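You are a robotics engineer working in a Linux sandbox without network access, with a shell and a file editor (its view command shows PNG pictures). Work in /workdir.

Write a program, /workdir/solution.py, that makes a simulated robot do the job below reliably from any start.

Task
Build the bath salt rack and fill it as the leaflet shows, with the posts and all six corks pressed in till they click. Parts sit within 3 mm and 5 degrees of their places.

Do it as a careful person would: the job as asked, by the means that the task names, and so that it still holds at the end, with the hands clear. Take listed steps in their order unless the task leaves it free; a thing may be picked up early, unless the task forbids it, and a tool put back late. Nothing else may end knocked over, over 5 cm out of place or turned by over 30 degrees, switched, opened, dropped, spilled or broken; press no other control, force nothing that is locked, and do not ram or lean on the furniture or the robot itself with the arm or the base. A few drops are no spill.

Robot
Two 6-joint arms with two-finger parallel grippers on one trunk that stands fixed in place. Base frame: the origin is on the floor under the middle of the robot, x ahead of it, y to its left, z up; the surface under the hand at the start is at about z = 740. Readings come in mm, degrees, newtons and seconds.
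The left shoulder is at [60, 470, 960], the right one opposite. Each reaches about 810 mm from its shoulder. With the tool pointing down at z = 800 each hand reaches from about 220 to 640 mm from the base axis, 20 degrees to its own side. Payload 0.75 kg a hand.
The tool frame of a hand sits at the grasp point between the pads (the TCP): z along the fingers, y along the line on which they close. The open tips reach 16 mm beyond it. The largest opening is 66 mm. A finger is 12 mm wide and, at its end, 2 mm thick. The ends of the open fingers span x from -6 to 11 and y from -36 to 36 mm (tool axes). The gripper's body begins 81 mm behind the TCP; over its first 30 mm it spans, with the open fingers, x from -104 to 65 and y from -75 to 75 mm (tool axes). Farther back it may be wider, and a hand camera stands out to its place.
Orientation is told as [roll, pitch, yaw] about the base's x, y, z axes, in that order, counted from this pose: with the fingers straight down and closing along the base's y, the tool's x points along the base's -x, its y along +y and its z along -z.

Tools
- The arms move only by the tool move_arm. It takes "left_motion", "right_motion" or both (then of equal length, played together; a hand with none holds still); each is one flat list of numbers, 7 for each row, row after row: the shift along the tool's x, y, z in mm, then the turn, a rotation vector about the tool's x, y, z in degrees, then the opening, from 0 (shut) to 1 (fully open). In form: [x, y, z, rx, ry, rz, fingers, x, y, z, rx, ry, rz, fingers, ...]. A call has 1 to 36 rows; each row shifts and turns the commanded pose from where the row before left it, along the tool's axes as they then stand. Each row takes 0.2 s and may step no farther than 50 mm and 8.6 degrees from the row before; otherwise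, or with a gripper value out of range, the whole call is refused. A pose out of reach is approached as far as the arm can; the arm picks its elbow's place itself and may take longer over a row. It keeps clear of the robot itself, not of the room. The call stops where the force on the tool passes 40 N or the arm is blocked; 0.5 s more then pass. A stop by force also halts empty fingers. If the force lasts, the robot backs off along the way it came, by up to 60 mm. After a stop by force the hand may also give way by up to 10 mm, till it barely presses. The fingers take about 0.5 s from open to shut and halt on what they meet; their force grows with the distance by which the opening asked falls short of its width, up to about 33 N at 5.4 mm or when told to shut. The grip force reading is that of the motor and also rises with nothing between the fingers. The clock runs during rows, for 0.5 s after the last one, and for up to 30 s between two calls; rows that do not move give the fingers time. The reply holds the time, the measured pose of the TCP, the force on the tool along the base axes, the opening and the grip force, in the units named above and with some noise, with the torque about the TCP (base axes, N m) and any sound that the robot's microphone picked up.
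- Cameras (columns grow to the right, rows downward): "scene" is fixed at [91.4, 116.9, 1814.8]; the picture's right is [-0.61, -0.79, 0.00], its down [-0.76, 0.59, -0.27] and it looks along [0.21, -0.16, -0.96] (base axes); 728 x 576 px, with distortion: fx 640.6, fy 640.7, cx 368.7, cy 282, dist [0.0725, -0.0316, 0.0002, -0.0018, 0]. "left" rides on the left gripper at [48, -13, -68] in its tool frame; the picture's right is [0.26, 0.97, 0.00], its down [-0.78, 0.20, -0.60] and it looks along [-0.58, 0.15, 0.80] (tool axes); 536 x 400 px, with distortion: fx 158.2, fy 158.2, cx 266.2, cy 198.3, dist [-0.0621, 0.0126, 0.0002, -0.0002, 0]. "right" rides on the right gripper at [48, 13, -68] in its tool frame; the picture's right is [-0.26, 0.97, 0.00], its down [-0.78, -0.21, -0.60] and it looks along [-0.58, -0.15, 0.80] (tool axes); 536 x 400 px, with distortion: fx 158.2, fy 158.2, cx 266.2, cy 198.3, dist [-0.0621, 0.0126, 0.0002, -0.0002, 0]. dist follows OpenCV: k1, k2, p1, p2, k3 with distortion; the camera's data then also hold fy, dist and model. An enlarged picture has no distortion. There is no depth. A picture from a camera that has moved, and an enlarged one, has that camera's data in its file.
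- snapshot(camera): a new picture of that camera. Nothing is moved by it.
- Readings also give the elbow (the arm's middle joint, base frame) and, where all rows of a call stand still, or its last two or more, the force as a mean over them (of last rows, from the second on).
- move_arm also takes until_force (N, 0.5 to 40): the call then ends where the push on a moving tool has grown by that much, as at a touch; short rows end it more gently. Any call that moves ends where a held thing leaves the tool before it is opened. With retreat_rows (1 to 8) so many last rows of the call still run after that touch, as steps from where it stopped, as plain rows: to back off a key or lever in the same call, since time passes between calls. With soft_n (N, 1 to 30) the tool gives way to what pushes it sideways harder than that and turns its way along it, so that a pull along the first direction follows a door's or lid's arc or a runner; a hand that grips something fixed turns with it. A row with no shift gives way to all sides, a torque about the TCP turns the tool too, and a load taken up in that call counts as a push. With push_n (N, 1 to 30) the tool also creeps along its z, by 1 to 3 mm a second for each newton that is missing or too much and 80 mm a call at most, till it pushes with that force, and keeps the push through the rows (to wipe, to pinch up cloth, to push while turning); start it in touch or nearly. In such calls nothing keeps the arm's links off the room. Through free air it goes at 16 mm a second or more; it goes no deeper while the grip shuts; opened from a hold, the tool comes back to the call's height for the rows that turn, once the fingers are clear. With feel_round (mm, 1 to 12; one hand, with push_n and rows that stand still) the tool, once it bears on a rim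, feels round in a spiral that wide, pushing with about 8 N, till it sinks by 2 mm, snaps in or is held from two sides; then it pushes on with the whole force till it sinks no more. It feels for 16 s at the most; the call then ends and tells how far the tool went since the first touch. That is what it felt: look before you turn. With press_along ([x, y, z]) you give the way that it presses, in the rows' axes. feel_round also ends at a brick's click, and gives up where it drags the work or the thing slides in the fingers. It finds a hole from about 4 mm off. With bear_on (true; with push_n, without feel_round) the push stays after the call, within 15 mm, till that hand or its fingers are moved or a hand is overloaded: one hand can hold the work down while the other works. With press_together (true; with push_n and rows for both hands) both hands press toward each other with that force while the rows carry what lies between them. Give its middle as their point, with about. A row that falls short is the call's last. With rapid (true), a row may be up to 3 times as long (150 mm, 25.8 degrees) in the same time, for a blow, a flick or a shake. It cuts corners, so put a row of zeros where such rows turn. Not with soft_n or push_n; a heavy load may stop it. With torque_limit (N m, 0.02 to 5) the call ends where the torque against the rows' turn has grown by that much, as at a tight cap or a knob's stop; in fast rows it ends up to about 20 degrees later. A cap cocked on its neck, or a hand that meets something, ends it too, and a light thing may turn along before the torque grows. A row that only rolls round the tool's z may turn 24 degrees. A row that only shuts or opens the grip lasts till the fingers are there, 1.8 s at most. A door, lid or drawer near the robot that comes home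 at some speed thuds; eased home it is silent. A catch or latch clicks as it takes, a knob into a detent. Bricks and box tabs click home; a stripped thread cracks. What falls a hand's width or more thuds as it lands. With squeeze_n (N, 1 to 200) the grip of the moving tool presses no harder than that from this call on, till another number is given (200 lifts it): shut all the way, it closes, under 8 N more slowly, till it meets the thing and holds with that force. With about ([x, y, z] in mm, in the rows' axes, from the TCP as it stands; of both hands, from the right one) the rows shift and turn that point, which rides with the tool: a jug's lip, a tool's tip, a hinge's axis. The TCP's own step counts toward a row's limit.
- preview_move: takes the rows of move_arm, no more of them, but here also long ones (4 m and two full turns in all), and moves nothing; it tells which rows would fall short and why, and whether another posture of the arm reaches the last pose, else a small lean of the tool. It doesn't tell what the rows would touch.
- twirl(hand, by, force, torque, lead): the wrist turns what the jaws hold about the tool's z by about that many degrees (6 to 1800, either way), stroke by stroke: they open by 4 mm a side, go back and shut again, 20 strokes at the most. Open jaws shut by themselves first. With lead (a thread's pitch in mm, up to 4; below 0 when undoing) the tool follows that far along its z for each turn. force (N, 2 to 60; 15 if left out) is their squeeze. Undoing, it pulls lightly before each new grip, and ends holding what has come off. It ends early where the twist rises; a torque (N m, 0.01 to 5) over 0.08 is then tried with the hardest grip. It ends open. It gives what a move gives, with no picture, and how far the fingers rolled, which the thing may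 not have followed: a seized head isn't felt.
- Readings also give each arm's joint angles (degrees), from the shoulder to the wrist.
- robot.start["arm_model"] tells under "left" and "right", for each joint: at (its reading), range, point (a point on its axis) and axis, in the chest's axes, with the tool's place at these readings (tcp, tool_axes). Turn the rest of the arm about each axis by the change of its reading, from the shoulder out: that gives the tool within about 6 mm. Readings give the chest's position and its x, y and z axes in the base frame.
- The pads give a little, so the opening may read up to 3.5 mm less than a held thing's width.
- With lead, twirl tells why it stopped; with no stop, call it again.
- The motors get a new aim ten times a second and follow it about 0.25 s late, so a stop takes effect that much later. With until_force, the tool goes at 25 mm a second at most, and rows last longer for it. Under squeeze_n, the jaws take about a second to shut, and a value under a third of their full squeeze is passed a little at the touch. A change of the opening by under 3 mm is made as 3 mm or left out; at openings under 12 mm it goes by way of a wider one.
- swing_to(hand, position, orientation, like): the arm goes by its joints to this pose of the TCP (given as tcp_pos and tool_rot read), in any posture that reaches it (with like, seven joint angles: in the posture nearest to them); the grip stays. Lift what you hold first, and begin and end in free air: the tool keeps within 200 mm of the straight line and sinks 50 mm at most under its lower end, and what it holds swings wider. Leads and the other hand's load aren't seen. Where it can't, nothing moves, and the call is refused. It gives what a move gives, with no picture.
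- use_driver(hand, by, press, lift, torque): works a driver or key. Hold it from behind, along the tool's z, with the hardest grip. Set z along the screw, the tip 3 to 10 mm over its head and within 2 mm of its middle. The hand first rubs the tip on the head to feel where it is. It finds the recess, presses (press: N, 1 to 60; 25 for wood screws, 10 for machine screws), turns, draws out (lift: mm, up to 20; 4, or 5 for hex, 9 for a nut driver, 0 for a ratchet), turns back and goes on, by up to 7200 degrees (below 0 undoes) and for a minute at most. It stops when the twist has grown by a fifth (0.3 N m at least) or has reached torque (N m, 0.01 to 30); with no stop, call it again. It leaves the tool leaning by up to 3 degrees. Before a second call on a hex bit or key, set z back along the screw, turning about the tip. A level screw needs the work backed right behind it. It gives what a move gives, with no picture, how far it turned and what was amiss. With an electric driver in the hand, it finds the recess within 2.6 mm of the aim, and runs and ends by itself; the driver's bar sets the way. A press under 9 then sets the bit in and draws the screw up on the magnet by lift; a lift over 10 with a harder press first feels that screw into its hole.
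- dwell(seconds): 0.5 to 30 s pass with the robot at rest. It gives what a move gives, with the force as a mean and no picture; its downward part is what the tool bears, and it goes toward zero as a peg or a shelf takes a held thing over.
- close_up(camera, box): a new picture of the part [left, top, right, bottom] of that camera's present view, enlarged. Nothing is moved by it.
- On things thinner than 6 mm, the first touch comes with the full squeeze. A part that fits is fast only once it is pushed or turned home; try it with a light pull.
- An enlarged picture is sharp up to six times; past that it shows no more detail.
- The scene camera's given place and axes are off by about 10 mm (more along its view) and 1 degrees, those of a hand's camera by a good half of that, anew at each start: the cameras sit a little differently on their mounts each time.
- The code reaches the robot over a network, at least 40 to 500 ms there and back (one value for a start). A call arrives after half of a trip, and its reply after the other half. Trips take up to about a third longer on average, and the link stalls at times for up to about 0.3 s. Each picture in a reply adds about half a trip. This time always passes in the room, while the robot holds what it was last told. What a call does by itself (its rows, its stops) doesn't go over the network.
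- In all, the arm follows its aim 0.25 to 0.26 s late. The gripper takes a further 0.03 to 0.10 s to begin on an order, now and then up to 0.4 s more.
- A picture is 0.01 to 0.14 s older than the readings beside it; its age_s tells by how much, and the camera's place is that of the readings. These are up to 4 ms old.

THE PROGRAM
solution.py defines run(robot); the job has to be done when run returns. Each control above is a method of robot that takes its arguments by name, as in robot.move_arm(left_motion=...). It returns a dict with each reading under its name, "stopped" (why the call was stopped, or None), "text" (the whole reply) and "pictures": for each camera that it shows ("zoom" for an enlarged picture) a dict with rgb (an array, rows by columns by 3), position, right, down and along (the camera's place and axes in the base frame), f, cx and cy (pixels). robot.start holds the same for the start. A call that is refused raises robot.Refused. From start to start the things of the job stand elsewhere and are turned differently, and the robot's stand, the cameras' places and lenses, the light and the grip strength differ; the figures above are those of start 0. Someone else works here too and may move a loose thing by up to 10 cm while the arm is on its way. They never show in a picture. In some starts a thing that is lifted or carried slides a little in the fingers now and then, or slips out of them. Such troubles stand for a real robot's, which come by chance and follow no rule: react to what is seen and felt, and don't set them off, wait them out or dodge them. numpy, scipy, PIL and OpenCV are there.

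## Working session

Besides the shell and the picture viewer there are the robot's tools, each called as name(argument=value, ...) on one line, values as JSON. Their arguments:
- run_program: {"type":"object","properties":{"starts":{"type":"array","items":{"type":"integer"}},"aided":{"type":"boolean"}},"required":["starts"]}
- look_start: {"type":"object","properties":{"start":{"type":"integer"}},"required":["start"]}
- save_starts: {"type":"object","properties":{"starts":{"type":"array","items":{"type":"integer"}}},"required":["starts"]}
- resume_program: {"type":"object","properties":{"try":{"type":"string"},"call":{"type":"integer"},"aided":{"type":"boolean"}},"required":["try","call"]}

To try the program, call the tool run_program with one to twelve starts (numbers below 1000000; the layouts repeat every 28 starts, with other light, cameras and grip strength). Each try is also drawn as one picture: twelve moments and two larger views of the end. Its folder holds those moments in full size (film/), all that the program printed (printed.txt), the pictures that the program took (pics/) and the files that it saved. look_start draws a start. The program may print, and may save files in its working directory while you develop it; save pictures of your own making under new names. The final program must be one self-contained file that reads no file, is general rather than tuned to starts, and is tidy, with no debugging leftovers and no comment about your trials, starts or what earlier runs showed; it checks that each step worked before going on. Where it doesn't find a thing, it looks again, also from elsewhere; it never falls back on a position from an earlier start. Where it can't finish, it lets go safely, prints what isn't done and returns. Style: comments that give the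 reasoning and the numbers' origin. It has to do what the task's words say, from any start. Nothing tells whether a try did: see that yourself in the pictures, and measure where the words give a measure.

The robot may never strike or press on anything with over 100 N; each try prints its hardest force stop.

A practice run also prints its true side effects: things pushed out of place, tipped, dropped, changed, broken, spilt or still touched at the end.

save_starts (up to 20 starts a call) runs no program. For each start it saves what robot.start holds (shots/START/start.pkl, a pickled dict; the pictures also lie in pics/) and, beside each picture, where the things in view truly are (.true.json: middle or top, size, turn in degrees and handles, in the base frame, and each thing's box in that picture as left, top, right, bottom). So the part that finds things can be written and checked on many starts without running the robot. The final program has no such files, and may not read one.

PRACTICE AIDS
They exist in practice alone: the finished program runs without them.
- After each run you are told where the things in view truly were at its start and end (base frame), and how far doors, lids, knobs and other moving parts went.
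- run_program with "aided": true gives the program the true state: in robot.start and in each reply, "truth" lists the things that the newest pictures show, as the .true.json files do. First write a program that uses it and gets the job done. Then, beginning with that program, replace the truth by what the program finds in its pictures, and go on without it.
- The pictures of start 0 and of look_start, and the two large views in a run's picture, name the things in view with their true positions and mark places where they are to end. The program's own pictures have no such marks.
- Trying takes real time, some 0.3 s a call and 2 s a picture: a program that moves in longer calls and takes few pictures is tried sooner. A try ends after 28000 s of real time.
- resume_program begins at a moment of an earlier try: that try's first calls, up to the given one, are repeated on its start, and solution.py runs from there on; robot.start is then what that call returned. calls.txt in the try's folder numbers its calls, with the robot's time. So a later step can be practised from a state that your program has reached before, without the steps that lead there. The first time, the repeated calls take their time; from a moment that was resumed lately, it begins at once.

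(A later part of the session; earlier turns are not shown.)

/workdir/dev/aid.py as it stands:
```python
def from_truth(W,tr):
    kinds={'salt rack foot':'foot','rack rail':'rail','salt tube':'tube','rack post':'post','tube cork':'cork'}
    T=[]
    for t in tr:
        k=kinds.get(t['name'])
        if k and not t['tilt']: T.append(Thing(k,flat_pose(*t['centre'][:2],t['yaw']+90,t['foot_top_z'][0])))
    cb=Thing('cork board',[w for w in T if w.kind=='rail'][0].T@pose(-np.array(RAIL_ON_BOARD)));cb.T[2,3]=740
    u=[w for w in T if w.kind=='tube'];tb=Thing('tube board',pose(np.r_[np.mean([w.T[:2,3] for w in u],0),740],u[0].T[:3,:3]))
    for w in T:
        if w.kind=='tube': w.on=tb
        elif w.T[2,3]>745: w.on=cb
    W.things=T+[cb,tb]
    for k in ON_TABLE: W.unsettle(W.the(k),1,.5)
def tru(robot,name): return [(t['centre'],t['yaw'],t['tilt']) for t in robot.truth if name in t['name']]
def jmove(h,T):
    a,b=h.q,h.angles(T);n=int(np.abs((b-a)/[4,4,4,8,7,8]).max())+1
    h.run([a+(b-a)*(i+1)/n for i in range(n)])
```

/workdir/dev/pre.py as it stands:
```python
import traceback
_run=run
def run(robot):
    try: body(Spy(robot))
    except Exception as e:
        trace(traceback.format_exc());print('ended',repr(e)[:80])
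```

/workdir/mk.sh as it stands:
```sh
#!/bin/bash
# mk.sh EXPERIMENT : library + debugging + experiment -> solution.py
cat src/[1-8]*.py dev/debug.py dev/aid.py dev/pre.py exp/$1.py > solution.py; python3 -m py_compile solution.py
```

```bash
cd /workdir && cat src/50_hand.py src/65_survey.py; ls exp; cat exp/full.py; cat exp/inject2.py
```

```text
class Trouble(Exception):
    """A step did not work out; whoever catches this looks again and tries anew."""


class Lost(Trouble):
    def __init__(self, thing):
        super().__init__(f'the {thing.name} is not where it was')
        self.thing = thing


class Stuck(Trouble):
    """The load has to be put down and taken anew."""


# A fit that breaks down numerically raises a ValueError, and is got over like any other failed step.
MISHAPS = (Trouble, ValueError)


class Hand:
    """One arm with its gripper and camera.  Poses are true ones: the readings, put right by the errors."""
    STIFFNESS = np.radians([43, 265, 227, 10.4, 37, 10.4]) * 1000   # N mm a degree: this arm type's servo gains
    PACE = np.array([6, 6, 7, 14, 10, 14])                          # most degrees a row, in free air
    MOST_STRETCH = 597.0                                            # shoulder to wrist; straight at 606

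    def __init__(self, robot, side):
        self.robot, self.side = robot, side
        self.sign = 1 if side == 'left' else -1
        self.link = Linkage(robot.start['arm_model'][side], np.array(robot.start['chest position']))
        self.errors = np.zeros(18)              # of the joints' zeros, of the shoulder's pose, and what is left
        self.trim = np.zeros(6)                 # how far each joint has lately had to be aimed off
        self.held, self.grip = None, None       # a thing, and its pose in the tool frame
        self.span = 0.0                         # its width there
        self.origin, self.target = None, None   # the seats that it came from and that it is going to
        self.heard = ''
        self._read(robot.start)
        self.command, self.opening = self.reading.copy(), FULL_OPENING
        self.lens = Picture(robot.start['pictures'][side])
        self.mount = self.given_mount = inverse(self.reading) @ self.lens.T
        self.body = np.concatenate([lattice(part, 16) for part in BODY_PARTS]
                                   + [lattice(CAMERA_BOX, 13) + self.mount[1, 3] * Y])

    # ---- where the hand is

    def _read(self, reply):
        roll, pitch, yaw = reply[self.side + '_tool_rot']
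        self.width = reply[self.side + '_gripper_width']
        R = turn(yaw * Z) @ turn(pitch * Y) @ turn(roll * X) @ FINGERS_DOWN
        self.update(pose(reply[self.side + '_tcp_pos'], R))

    def update(self, reading=None):
        self.reading = self.reading if reading is None else reading
        self.base = nudged(pose(self.link.shoulder), self.errors[6:12]) @ pose(-self.link.shoulder)
        self.q = self.link.angles(self.reading)
        self.T = self.pose_at(self.q)
        if self.held:
            self.held.T = self.T @ self.grip

    def pose_at(self, q):
        return nudged(self.base @ self.link.forward(q + self.errors[:6]), self.errors[12:])

    def _as_built(self, T):
        return inverse(self.base) @ nudged(T, -self.errors[12:])

    def angles(self, T):
        return self.link.angles(self._as_built(T)) - self.errors[:6]

    def sensitivity(self):
        """How the tool shifts and turns with each of the errors."""
        J, base = self.link.jacobian(self.q), np.eye(6)
        base[:3, 3:] = np.radians(np.cross(np.eye(3), self.T[:3, 3] - self.link.shoulder)).T
        return np.c_[np.r_[np.radians(J[:3]), J[3:]], base, np.eye(6)]

    def spare_reach(self, T):
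        return self.MOST_STRETCH - self.link.stretch(self._as_built(T))

    def drawn_in(self, T):
        """T, moved toward the shoulder if it is out of reach."""
        wrist = apply(T, -self.link.hand * Z)
        return shifted(T, unit(wrist - self.link.shoulder) * min(0, self.spare_reach(T) - 4))

    def awkwardness(self, T):
        """0 for an easy posture; infinite out of reach, near a joint's end, or with the wrist straight."""
        spare = self.spare_reach(T)
        if not 0 < spare < 370:
            return np.inf
        q = self.angles(T)
        leeway = np.minimum(q - self.link.limits[:, 0], self.link.limits[:, 1] - q)
        if np.any(leeway < (10, 4, 10, 10, 10, 10)) or q[4] < 16:
            return np.inf
        # A nearly straight arm is hard to aim in height.
        return (max(0, 12 - spare) / 8 + max(0, 40 - spare) / 45 + max(0, 10 - leeway[1]) / 6
                + max(0, 35 - q[4]) / 10 + max(0, abs(q[3]) - 45) / 60 + max(0, abs(q[5]) - 100) / 100)

    # ---- moving

    def _play(self, commands):
        """Sends commanded poses, one a row, and raises Trouble if the arm stops early."""
        rows, last = [], self.command
        for T in commands:
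            step = inverse(last) @ T
            shift, spin = step[:3, 3], turn_of(step)
            n = int(max(norm(shift) / 48, norm(spin) / 8.3)) + 1
            rows += [[*(turn(-spin * i / n) @ shift / n), *(spin / n), self.opening / FULL_OPENING] for i in range(n)]
            last = T
        self.command, sent = last, self.command
        for first in range(0, len(rows), 36):
            flat = [float(v) for row in rows[first:first + 36] for v in row]
            try:
                reply = self.robot.move_arm(**{self.side + '_motion': flat})
            except self.robot.Refused as refusal:
                self.command = sent
                raise Trouble(f'the {self.side} arm refused: {refusal}')
            for row in rows[first:first + 36]:
                sent = sent @ pose(row[:3], turn(row[3:6]))
            self._read(reply)
            self.heard += ' '.join(line for line in reply['text'].splitlines() if line.startswith('heard'))
            if reply['stopped'] or 'commanded pose is now' in reply['text']:
                self.command = self.reading.copy()
                raise Trouble(f"the {self.side} arm stopped: {reply['stopped'] or 'a row fell short'}")
            if 'out of reach' in reply['text']:
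                self._anchor(reply)
                raise Trouble(f'the {self.side} arm fell short')

    def _anchor(self, reply):
        """After a row has fallen short nothing tells where the command stands, so it is set to the reading."""
        self.command = self.reading.copy()
        try:
            self._read(self.robot.swing_to(hand=self.side, position=reply[self.side + '_tcp_pos'],
                                           orientation=reply[self.side + '_tool_rot'],
                                           like=reply[self.side + '_joint angles']))
        except self.robot.Refused:
            self.command = self.link.forward(self.q + self.sag(self.q))

    # The next two were measured by coming to a dozen postures from both sides.  Only the shoulder's
    # figures change much: they grow with the lever of the gripper's weight.

    def _lever(self, q):
        return norm((apply(self.link.forward(q), -110 * Z) - self.link.shoulder)[:2])

    def friction(self, q):
        """The degrees by which each joint trails its aim."""
        return np.array([0.12, 0.05 + 0.0015 * self._lever(q), 0.35, 0.2, 0.2, 0.15])

    def sag(self, q):
        """The degrees by which each joint must be aimed off to come to rest at q."""
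        return np.array([0, 0.95 - 0.0029 * self._lever(q), -0.15, 0.4, -0.15, -0.2]) + self.trim

    def give(self, q, point, force):
        """The degrees by which each joint must be aimed off to bear with a force (N) at a point of the tool.

        Aiming the tool straight on instead would push sideways too, since the arm is softer some ways.
        """
        return self.link.jacobian(q, apply(self.link.forward(q), point))[:3].T @ force / self.STIFFNESS

    def aim(self, aims):
        """Plays joint aims, one set a row, with the sag on top."""
        self._play([self.link.forward(q + self.sag(q)) for q in aims])

    def _leads(self, path):
        """For each row, what friction takes from each joint, going by the way that it last moved."""
        last, way, leads = self.q, np.zeros(6), []
        for q in path:
            moves = np.abs(q - last) > 0.08
            way, last = np.where(moves, np.sign(q - last), way), np.where(moves, q, last)
            leads.append(way * self.friction(q))
        return np.array(leads)

    def run(self, path, free=True):
        """Follows joint angles, one set a row.  In free air the miss at the end goes into the trim."""
        aims = list(path + self._leads(path))
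        # At the end the lead is taken back, so that nothing creeps while a picture is taken.
        self.aim(aims + [aims[-1]] * 2 + [path[-1]])
        if free:
            self.trim += 0.4 * np.clip(path[-1] - self.q, -1, 1)

    def line(self, start, end, speed):
        """The joint angles of a straight way, at that many mm a second."""
        step = difference(end, start)
        n = int(max(norm(step[:3]), 3 * norm(step[3:])) / (0.2 * speed)) + 1
        return [self.angles(nudged(start, step * (i + 1) / n)) for i in range(n)]

    def swing(self, start, end):
        """The joint angles of a way that is straight for the joints, and eased at both ends."""
        a, b = self.angles(start), self.angles(end)
        n = int(np.max(np.abs(b - a) / self.PACE) * np.pi / 2) + 2
        return [a + (b - a) * (1 - np.cos(np.pi * (i + 1) / n)) / 2 for i in range(n)]

    def glide(self, T, speed=50.0, free=True):
        self.run(self.line(self.T, T, speed), free)

    def tremble(self, q):
        """Stays at q with a dying tremor that breaks the joints' friction, so that none sticks short."""
        self.aim([q + size * self.friction(q) for size in np.linspace(2.0, 0.8, 8) * (-1) ** np.arange(8)] + [q])

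    def settle(self, T, points, within=1.5):
        """Goes to T and corrects until the points (tool frame) are that near their aims."""
        trim = self.trim.copy()
        if norm(difference(T, self.T)[:3]) > 4:
            self.glide(T)
        q, held_up = self.angles(T), 0
        for i in range(5):
            miss = apply(T, points) - apply(self.T, points)
            trace('    settle', miss.ravel(), difference(T, self.T)[3:], self.trim)
            if np.linalg.norm(miss * (1, 1, 0.7), axis=-1).max() < within:
                return
            # Friction may hold the hand up to a centimetre too high once, but not time after time.
            high = -np.min(miss[..., 2])
            held_up = (held_up + high) * (high > 3.5)
            if i and held_up > 24:
                self.trim = trim
                self.relax()
                raise Trouble(f'the {self.side} hand rests on something')
            self.tremble(q)
            self.trim += 0.5 * np.clip(q - self.q, -1, 1)
        trace('    settle', (apply(T, points) - apply(self.T, points)).ravel(), 'gave up')

    def stroke(self, poses, point, forces):
        """Goes through poses, one a row, while a point of the tool bears with a force (N) for each."""
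        path = [self.angles(T) for T in poses]
        self.aim([q + lead + self.give(q, point, force) for q, lead, force in zip(path, self._leads(path), forces)])

    def bear(self, T, point, force):
        """Stays at T and lets the push of a point of the tool grow to that force (N), straight down."""
        q = self.angles(T)
        give = self.give(q, point, -force * Z)
        now = self.link.angles(self.command) - self.sag(q)
        goal = q + give + np.clip(give, -self.friction(q), self.friction(q))
        self.aim([now + (goal - now) * share for share in (0.35, 0.7, 1, 1)])

    def relax(self):
        """Takes the load off the joints where they stand."""
        self.aim([self.q] * 2)

    def rise(self, by, speed=50.0):
        self.glide(self.drawn_in(shifted(self.T, by * Z)), speed, free=False)

    def open_to(self, opening):
        self.opening = float(np.clip(opening, 0, FULL_OPENING))
        self._play([self.command] * 3)

    # ---- looking

    def picture(self, around=None):
        """A new picture; enlarged, if points are given, so that it just holds them."""
        if around is None:
            data = self.robot.snapshot(camera=self.side)['pictures'][self.side]
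        else:
            self.lens.T, size = self.T @ self.mount, self.lens.size
            pixels = np.clip(self.lens.project(around), 0, size)
            low, high = pixels.min(axis=0), pixels.max(axis=0)
            half = size / 2 * np.clip(np.max((high - low + 12) / size), 1 / 5, 0.6)
            middle = np.clip((low + high) / 2, half, size - half)
            box = [int(v) for v in np.r_[middle - half, middle + half]]
            data = self.robot.close_up(camera=self.side, box=box)['pictures']['zoom']
        picture = Picture(data)
        self.update(picture.T @ inverse(self.given_mount))
        picture.T = self.T @ self.mount
        mask_fingers(picture, self.T, self.width)
        return picture

    def picture_fingers(self):
        """A whole and an enlarged picture of the open fingers, placed in the tool frame as the task gives it."""
        tips = np.concatenate([finger_points([(0, 0, 24), (16, 14, -20), (-18, 0, -25)], self.width, side)
                               for side in (1, -1)])
        pictures = [self.picture(), self.picture(apply(self.T, tips))]
        for picture in pictures:
            picture.T, picture.blind = self.given_mount, 0 * picture.blind
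        return pictures

    def calibrate_camera(self, pictures):
        """The camera may sit 2 cm off its given place, most along its view.  Pictures of the fingers tell where it is.

        Returns the share of their outline that was found.
        """
        spread = np.kron(np.eye(2), self.given_mount[:3, :3]) * [5, 5, 10, 0.35, 0.35, 0.35]
        # The fingers' inner edges offer a false fit with a match near 0.8, so the best of many searches is taken.
        fit = max((Fit(pictures, [finger_outline(self.width)], [], self.given_mount[:3, 3], spread) for _ in range(16)),
                  key=lambda fit: fit.match)
        trace('mount', self.side, fit.match, fit.spread @ fit.state)
        self.mount = inverse(fit.move) @ self.given_mount
        return fit.match


# ----------------------------------------------------------------------------------------------
# Finding things.
# ----------------------------------------------------------------------------------------------
def around(thing, margin):
    """The corners of a box round a thing, for framing it."""
    points = apply(thing.T, thing.shape.fixed[:, 0])
    return lattice(np.c_[points.min(axis=0) - margin, points.max(axis=0) + margin], 1e3)


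def stock_of(board):
    """What a board holds in places of its own.  Each is checked before it is taken."""
    if board.kind == 'tube board':
        return [Thing('tube', board.T @ pose((x, y, PLATE)), board) for x, y in TUBE_HOLES]
    if board.kind == 'cork board':
        return ([Thing('post', board.T @ pose((x, y, CORK_STRIP_TOP - POST_LOW)), board) for x, y in POST_HOLES]
                + [Thing('rail', board.T @ pose(RAIL_ON_BOARD), board)])
    return []


class Scout:
    # Poses of the left tool (place, azimuth, tilt) in which the table lies behind its fingers.  They are
    # black, and their outline is lost against a dark room.
    FINGER_VIEWS = [((320, 300, 1080), 0, -10), ((340, 280, 1060), -45, -15), ((320, 300, 1060), 0, -25)]
    # Points to look at, within the arms' reach: for a board (mirrored for the right one) and for the foot.
    LOOKOUTS = {'tube board': [(420, 280), (480, 160), (380, 380), (520, 300)],
                'cork board': [(420, -280), (480, -160), (380, -380), (520, -300)],
                'foot': [(440, -60), (440, 60), (380, -120), (380, 120), (500, -120), (500, 120)]}
    # Views for loose corks: a point on the cork board, and the tool's azimuth and tilt.
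    CORK_VIEWS = [((-50, 20), 0, 15), ((-30, 110), 40, 20), ((70, 0), 0, 0), ((-40, -150), -20, 10),
                  ((-40, 260), 40, 15), ((60, 200), 40, 10), ((-60, 380), 50, 25), ((-20, -300), -20, 10),
                  ((170, 0), 0, 10), ((170, -150), 0, 10)]

    def __init__(self, world):
        self.world = world
        self.wood = np.array([0.2, 0.35, 5.2])  # the boards' tint and log brightness, till they have been seen

    def park(self, hand):
        """Takes a hand out of the other's way, in front of its own shoulder.  A load stays upright."""
        T = tool_pose((260, hand.sign * 500, 1040), 0, 0)
        if hand.held:
            R = turn(-heading(hand.T[:, 2] - 0.2 * hand.T[:, 0]) * Z) @ hand.T[:3, :3]
            T = pose(T[:3, 3] + (60 + hand.link.hand * R[0, 2]) * X, R)
        if norm(difference(T, hand.T)[:3]) > 40:
            self.world.travel(hand, T)

    def make_way(self, hand):
        self.park(self.world.hands[hand is self.world.left])

    def face(self, hand, point, distance, azimuth=0, tilt=10):
        """Takes an empty hand's camera to that distance from a point, which it then sees beside the fingers.

        They leave the view free from 16 degrees behind the tool's axis to 28 degrees ahead of it.
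        """
        options = []
        for a in azimuth + np.arange(-40, 41, 20):
            for t in range(0, 55, 5):
                eye = point - distance * tool_pose(point, a, t + 6)[:3, 2]
                T = tool_pose(eye, a, t) @ pose(-hand.mount[:3, 3])
                options.append((hand.awkwardness(T) + abs(a - azimuth) / 40 + abs(t - tilt) / 15, T))
        for cost, T in sorted(options, key=lambda option: option[0]):
            if cost < np.inf and not hand.held and self.world.clearance(hand, T, FULL_OPENING) > 25:
                self.make_way(hand)
                hand.opening = FULL_OPENING
                self.world.travel(hand, T)
                return True
        return False

    # ---- the big things

    def prepare(self):
        """Raises both hands clear of the table, and measures their cameras' places by two views or more."""
        for hand in self.world.hands:
            hand.run(hand.swing(hand.T, tool_pose((300, hand.sign * 300, 1120), 0, 15)))
        for hand in self.world.hands:
            pictures = []
            for i, ((x, y, z), azimuth, tilt) in enumerate(self.FINGER_VIEWS):
                hand.run(hand.swing(hand.T, tool_pose((x, hand.sign * y, z), hand.sign * azimuth, tilt)))
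                pictures += hand.picture_fingers()
                match = hand.calibrate_camera(pictures) if i else 0.0
                if match > 0.85:
                    break
            if match < 0.6:
                raise Trouble(f'the {hand.side} camera does not make out its fingers')

    def find_big(self, kind):
        """Searches for a board or the foot from one lookout after another, and measures it from close by."""
        world, base = self.world, self.world.the(kind)
        if base is None:
            base = Thing(kind, pose(-1000 * Z))
            world.things += [base] + stock_of(base)
        for x, y in self.LOOKOUTS[kind]:
            hand, side = world.left if y > 0 else world.right, np.sign(y) * (kind != 'foot')
            if not self.face(hand, np.array([x, y, TABLE_Z]), 450, 0, 15):
                continue
            picture = hand.picture()
            others = [thing for thing in world.things if thing.kind in ON_TABLE and thing is not base]
            score, T = spot_slab(picture, kind, range(-40, 41, 4) if side else range(-90, 90, 4), others, side)
            trace('spot', kind, float(score), T[:2, 3], heading(T[:, 0]))
            if score < 0.35:
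                continue
            world.spotted(hand, base, T @ pose(R=turn(180 * Z * (T[:3, 0] @ base.T[:3, 0] < 0))))
            if world.locate(hand, [picture], base, 0.45) and self.face(hand, base.middle, 330):
                picture = hand.picture(around(base, 15))
                if world.locate(hand, [picture], base, 0.55) and (side or self._turn_label(picture, base)):
                    return picture
        raise Trouble(f'the {kind} is not to be found')

    def compare_arms(self):
        """Lets both hands see the foot, which ties what the one has measured to the other's."""
        foot = self.world.the('foot')
        for hand in self.world.hands:
            if self.face(hand, foot.middle, 330, -30 * hand.sign):
                if not self.world.locate(hand, [hand.picture(around(foot, 40))], foot):
                    raise Lost(foot)

    def _turn_label(self, picture, foot):
        """Turns the bare foot's frame round if its white label lies at +x.  Its wood is 0.7 more tinted."""
        if self.world.family(foot) != [foot]:
            return True
        tints = []
        for x in (-26, 26):
            pixels = picture.project(apply(foot.T, [(x, y, FOOT_SIZE[2]) for y in range(-36, 37, 2)]))
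            seen = picture.sample(picture.tint, pixels)[picture.shows(pixels)]
            tints.append(np.median(seen.sum(axis=1)) if len(seen) > 12 else np.nan)
        if tints[0] > tints[1]:
            foot.T = foot.T @ pose(R=turn(180 * Z))
        return abs(tints[0] - tints[1]) > 0.3

    def name_tubes(self, picture):
        """Gives each tube its salt's name, looking from right above those that this picture doesn't show."""
        world, tubes = self.world, self.world.all('tube')
        hues = [salt_hue(picture, tube, world.things) for tube in tubes]
        for i, tube in list(enumerate(tubes)) * 2:
            if hues[i] is None and self.face(world.left, tube.at(0, 0, TUBE_LENGTH), 220, -20, 5):
                picture = world.left.picture(around(tube.on, 15))
                if world.locate(world.left, [picture], tube.on):
                    hues = [salt_hue(picture, t, world.things) if hue is None else hue for t, hue in zip(tubes, hues)]
        if None in hues:
            raise Trouble('the colours of the salts are not seen')
        misses = np.abs(wrap(np.subtract.outer(hues, list(HUES.values()))))
        trace('hues', np.array(hues))
        for i, k in zip(*linear_sum_assignment(misses ** 2)):
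            tubes[i].name = list(HUES)[k] + ' tube'

    def find_edge(self):
        world, board = self.world, self.world.the('cork board')
        for x, y in ((-120, 200), (-160, 100), (-200, 0), (-260, 0)):
            if self.face(world.right, board.at(x, y, 0), 330, 0, 5):
                picture = world.right.picture()
                edge = front_edge(picture) if world.locate(world.right, [picture], board) else None
                if edge is not None:
                    world.edge = inverse(board.T) @ edge
                    return
        raise Trouble("the table's edge is not to be found")

    # ---- corks

    def loose_corks(self):
        """Those on the table count as sitting on the cork board too, since they are measured from it."""
        return [cork for cork in self.world.all('cork') if cork.on is self.world.the('cork board')]

    def _add_view(self, views, point, distance, azimuth, tilt, reach):
        """Goes to look at a point on the cork board, and adds what a picture of so many mm round it says."""
        world, hand, board = self.world, self.world.right, self.world.the('cork board')
        if self.face(hand, board.at(*point), distance, azimuth, tilt):
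            try:
                picture = world.look(hand, board, board.at(*point) + lattice([(-reach, reach)] * 2 + [(0, 0)], 1e3))[-1]
                views.append(Clues(picture, world.things, self.wood))
                self.wood = views[-1].wood
            except Lost:
                pass
        for view in views:
            view.follow(board)

    def find_corks(self):
        """Forgets the loose corks and searches for them anew, view by view, until all six are known."""
        world, board, views, mistaken = self.world, self.world.the('cork board'), [], []
        world.things = world.besides(self.loose_corks())
        for (x, y), azimuth, tilt in self.CORK_VIEWS:
            self._add_view(views, (x, y, 10), 330, azimuth, tilt, 170)
            tried = []
            while len(views) > 1 and len(world.all('cork')) < 6 and len(tried) < 16:
                # Only the last views search among the strangers behind the board.
                blobs = [(size, near) for view in views for size, near in view.blobs()
                         if size > 2.5 and all(norm(near - old) > 9 for old in tried + mistaken)
                         and near[2] < TABLE_Z + 70 and world.on_table(near) > -8
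                         and (world.room_behind(near[None])[0] > 5 or x > 100)]
                if not blobs:
                    break
                tried.append(max(blobs, key=lambda blob: blob[0])[1])
                merit, cork = identify_cork(views, world.things, tried[-1])
                if merit < 1.0 or world.on_table(cork.middle) < -3:
                    continue
                trace('CORK', merit, cork.middle, angle_between(cork.axis, Z), heading(cork.axis))
                behind = world.room_behind(cork.middle[None])[0] < 40
                cork.on, cork.sure = board, merit > 1.7 and cork.axis[2] > 0.995 and not behind
                world.things.append(cork)
                if (merit < 1.5 or behind) and not self.examine(cork):
                    mistaken.append(tried[-1])
                for view in views:
                    view.follow(board)
                    view.explain(world.all('cork'))
            if len(world.all('cork')) == 6:
                break
        for view in views: show(view.picture, world.all('cork'), world.besides(world.all('cork')), 'corks')

    def examine(self, cork):
        """Makes sure from close by how a cork lies.  If it isn't there, it is forgotten."""
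        world, board = self.world, self.world.the('cork board')
        if world.room_behind(cork.middle[None])[0] < 40:
            self.look_behind(cork)
        near, views = apply(inverse(board.T), cork.middle), []
        world.things.remove(cork)
        for azimuth, distance in ((-25, 190), (35, 190), (0, 260), (20, 300)):
            if len(views) < 2:
                self._add_view(views, near, distance, azimuth, 15, 75)
        record('examine', self, views, board.at(*near))
        merit, found = identify_cork(views, world.things, board.at(*near)) if views else (0, None)
        trace('EXAMINED', merit, found and (found.middle, angle_between(found.axis, Z), heading(found.axis)))
        if merit > 1.0:
            cork.T, cork.sure = found.T, True
            world.things.append(cork)
            show(views[-1].picture, [cork], world.besides([cork]), 'examined')
        return merit > 1.0

    def look_behind(self, cork):
        """Maps the bare table round a cork that lies near the strangers, so that the hand may go there."""
        world, hand = self.world, self.world.right
        if self.face(hand, cork.middle, 330, 0, 0):
            picture = hand.picture()
            if world.locate(hand, [picture], cork.on):
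                under_cork = np.linalg.norm((GRID - cork.middle)[..., :2], axis=-1) < 28
                world.note_bare((from_above(picture, TABLE_Z)[1] > 0.9) | under_cork)
                show(picture, [cork], [], 'behind')

    def free_spot(self):
        """A point on the cork board's far side from the rack, with nothing but table 5 cm round it."""
        world, hand, board = self.world, self.world.right, self.world.the('cork board')
        for tilt in (5, 20):
            if self.face(hand, board.at(-30, -200, 0), 300, 0, tilt):
                picture = hand.picture()
                if world.locate(hand, [picture], board):
                    table = from_above(picture, TABLE_Z)[1]
                    for x, y in ((x, y) for y in (-200, -270, -340) for x in (-70, 0, 70)):
                        spot = board.at(x, y, 0)
                        if np.mean(table[np.linalg.norm((GRID - spot)[..., :2], axis=-1) < 50]) > 0.97:
                            return np.array([x, y, 0.0])
        raise Trouble('there is no free spot on the table')


beam.py
cal5.py
e1.py
e10.py
e11.py
e12.py
e13.py
e14.py
e15.py
e16.py
e17.py
e2.py
e20.py
e3.py
e4.py
e5.py
e6.py
e7.py
e8.py
e9.py
ent.py
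ent2.py
ent3.py
full.py
inject.py
inject2.py
def body(robot): _run(robot)
def body(robot):
    global POST_PUSH
    approach=Worker.approach;n=[0]
    def approach2(w,hand,seat):
        like=approach(w,hand,seat);n[0]+=1
        if n[0]==1:
            hand.grip=hand.grip@pose((2.5,2.5,-9));hand.update();trace('INJECTED wrong grip')
        return like
    Worker.approach=approach2
    job=Job(robot);job.survey();job.persist(job.set_foot)
    names=sorted(['left post','right post'],key=lambda name:-job.seats[name].T[1,3])
    job.install_all(names[:1],job.world.right)
    POST_PUSH=4
    job.install_all(names[1:],job.world.right)
    job.scout.park(job.world.right)
    print([(k,s.done,s.clicked) for k,s in job.seats.items() if 'post' in k])
```

```bash
cd /workdir && ./mk.sh full && python3 -c "import ast;ast.parse(open('solution.py').read());print('ok')" && cat dev/debug.py | head -70 && cat dev/t53.py && df -h /workdir | tail -1
```

```text
ok
import os,pickle
np.set_printoptions(suppress=True,linewidth=220,precision=1)
LOG=open('log.txt','w'); NSHOW=[0]; CALLS=[0]
def trace(*a): print(f'[{CALLS[0]}]',*[round(x,2) if isinstance(x,float) else x for x in a],file=LOG,flush=True)
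def show(pic,things,others,tag):
    s=1.5;im=cv2.resize(pic.rgb[...,::-1].astype(np.uint8),None,fx=s,fy=s,interpolation=cv2.INTER_CUBIC)
    e=Edges(pic,things,others) if things else None
    if e and e.count:
        o,st=e.nearest(1.5)
        for p,a,b in zip(e.pixels,o,st):
            cv2.circle(im,tuple(int(v) for v in ((p+.5)*s-.5)*4),4,(0,255,0) if b>.25 and abs(a)<1 else (255,80,0),-1,cv2.LINE_AA,2)
    os.makedirs('v',exist_ok=True);NSHOW[0]+=1
    cv2.imwrite(f'v/{CALLS[0]:04d}_{NSHOW[0]%100:02d}_{tag.replace(" ","")}.jpg',im,[cv2.IMWRITE_JPEG_QUALITY,85])
class Spy:
    def __init__(s,r): s.r=r;s.start=r.start;s.Refused=r.Refused;s.truth=r.start.get('truth')
    def __getattr__(s,n):
        def f(**k):
            CALLS[0]+=1;x=getattr(s.r,n)(**k)
            if 'truth' in x: s.truth=x['truth']
            t=[l for l in x['text'].splitlines() if not l.startswith(('left_','right_','chest','time','stops so','taken')) and 'times; it has' not in l and 'joints allow a turn' not in l]
            if t: trace('      ROBOT:',' | '.join(t))
            return x
        return f
import sys,types
def _reg():
    m=sys.modules.setdefault(Hand.__module__,types.ModuleType(Hand.__module__))
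    for k,v in list(globals().items()):
        if isinstance(v,type) and not hasattr(m,k): setattr(m,k,v)
class _P(pickle.Pickler):
    def persistent_id(s,o):
        if isinstance(o,Spy): return 'robot'
        if isinstance(o,type) and globals().get(o.__name__) is o: return o.__name__
def checkpoint(W,tag=''):
    os.makedirs('cp',exist_ok=True);trace('CHECKPOINT',tag)
    with open(f'cp/{CALLS[0]}.pkl','wb') as f: _P(f).dump(W)
def _pic_get(p): return dict(jpg=cv2.imencode('.jpg',p.rgb.astype(np.uint8),[cv2.IMWRITE_JPEG_QUALITY,97,cv2.IMWRITE_JPEG_SAMPLING_FACTOR,cv2.IMWRITE_JPEG_SAMPLING_FACTOR_444])[1],blind=cv2.imencode('.png',(p.blind*255).astype(np.uint8))[1],**{'from':cv2.imencode('.png',np.minimum(p.blind_from,255).astype(np.uint8))[1]},T=p.T,focal=p.focal,centre=p.centre,dist=p.dist)
def _pic_set(p,d):
    if 'jpg' not in d: p.__dict__.update(d);p.whole=p.dist.any();return
    T=d['T'];p.__init__(dict(rgb=cv2.imdecode(d['jpg'],1),f=d['focal'][0],fy=d['focal'][1],cx=d['centre'][0],cy=d['centre'][1],dist=d['dist'],right=T[:3,0],down=T[:3,1],along=T[:3,2],position=T[:3,3]))
    p.blind=cv2.imdecode(d['blind'],0).astype(np.float32)/255
    if 'from' in d: p.blind_from=cv2.imdecode(d['from'],0).astype(np.float32)
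Picture.__getstate__=_pic_get;Picture.__setstate__=_pic_set
Clues.__getstate__=lambda c:dict(picture=c.picture,wood=c.wood)
def record(tag,*objs):
    os.makedirs('rec',exist_ok=True)
    with open(f'rec/{CALLS[0]:04d}_{tag}.pkl','wb') as f: _P(f).dump(objs)
def unrecord(f):
    class U(pickle.Unpickler):
        def persistent_load(s,i): return None if i=='robot' else globals()[i]
    return U(open(f,'rb')).load()
def restore(robot,run,n):
    class U(pickle.Unpickler):
        def persistent_load(s,i): return robot if i=='robot' else globals()[i]
    CALLS[0]=n
    return U(open(f'/workdir/runs/{run}/cp/{n}.pkl','rb')).load()
import glob,re,sys
kind=sys.argv[1]
for f in sorted(sum([glob.glob(f'/workdir/runs/{r}_*/log.txt') for r in sys.argv[2:]],[])):
    cur=[];roll=None
    def flush():
        global cur
        if cur: print(f.split('/')[3][:3],f.split('/')[3][9:].ljust(4),'roll',roll0,' '.join(cur))
        cur=[]
    for l in open(f):
        m=re.search(r' travel \w+ \[.*?\] \S+ \(.*?\) \d+ \[(.*?)\]',l)
        if m: flush();q=[float(v) for v in m.group(1).split()];roll0=roll='%4d'%(q[5]+q[3]*0.5)
        m=re.search(r'enter (\w+) (\d+) (\d) (\d) (\w+) (\S+) (\S+) (\S+)',l)
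        if m and m.group(1)==kind:
            if m.group(5)=='peck': cur.append('|%s%s'%(m.group(3),m.group(4)))
            cur.append('%s(%.1f,%.1f,%.1f)'%({'peck':'','rock':'r','right':'R','bear':'b'}[m.group(5)],*map(float,m.groups()[5:])))
    flush()
/dev/vda        252G   16G   66G  20% /
```

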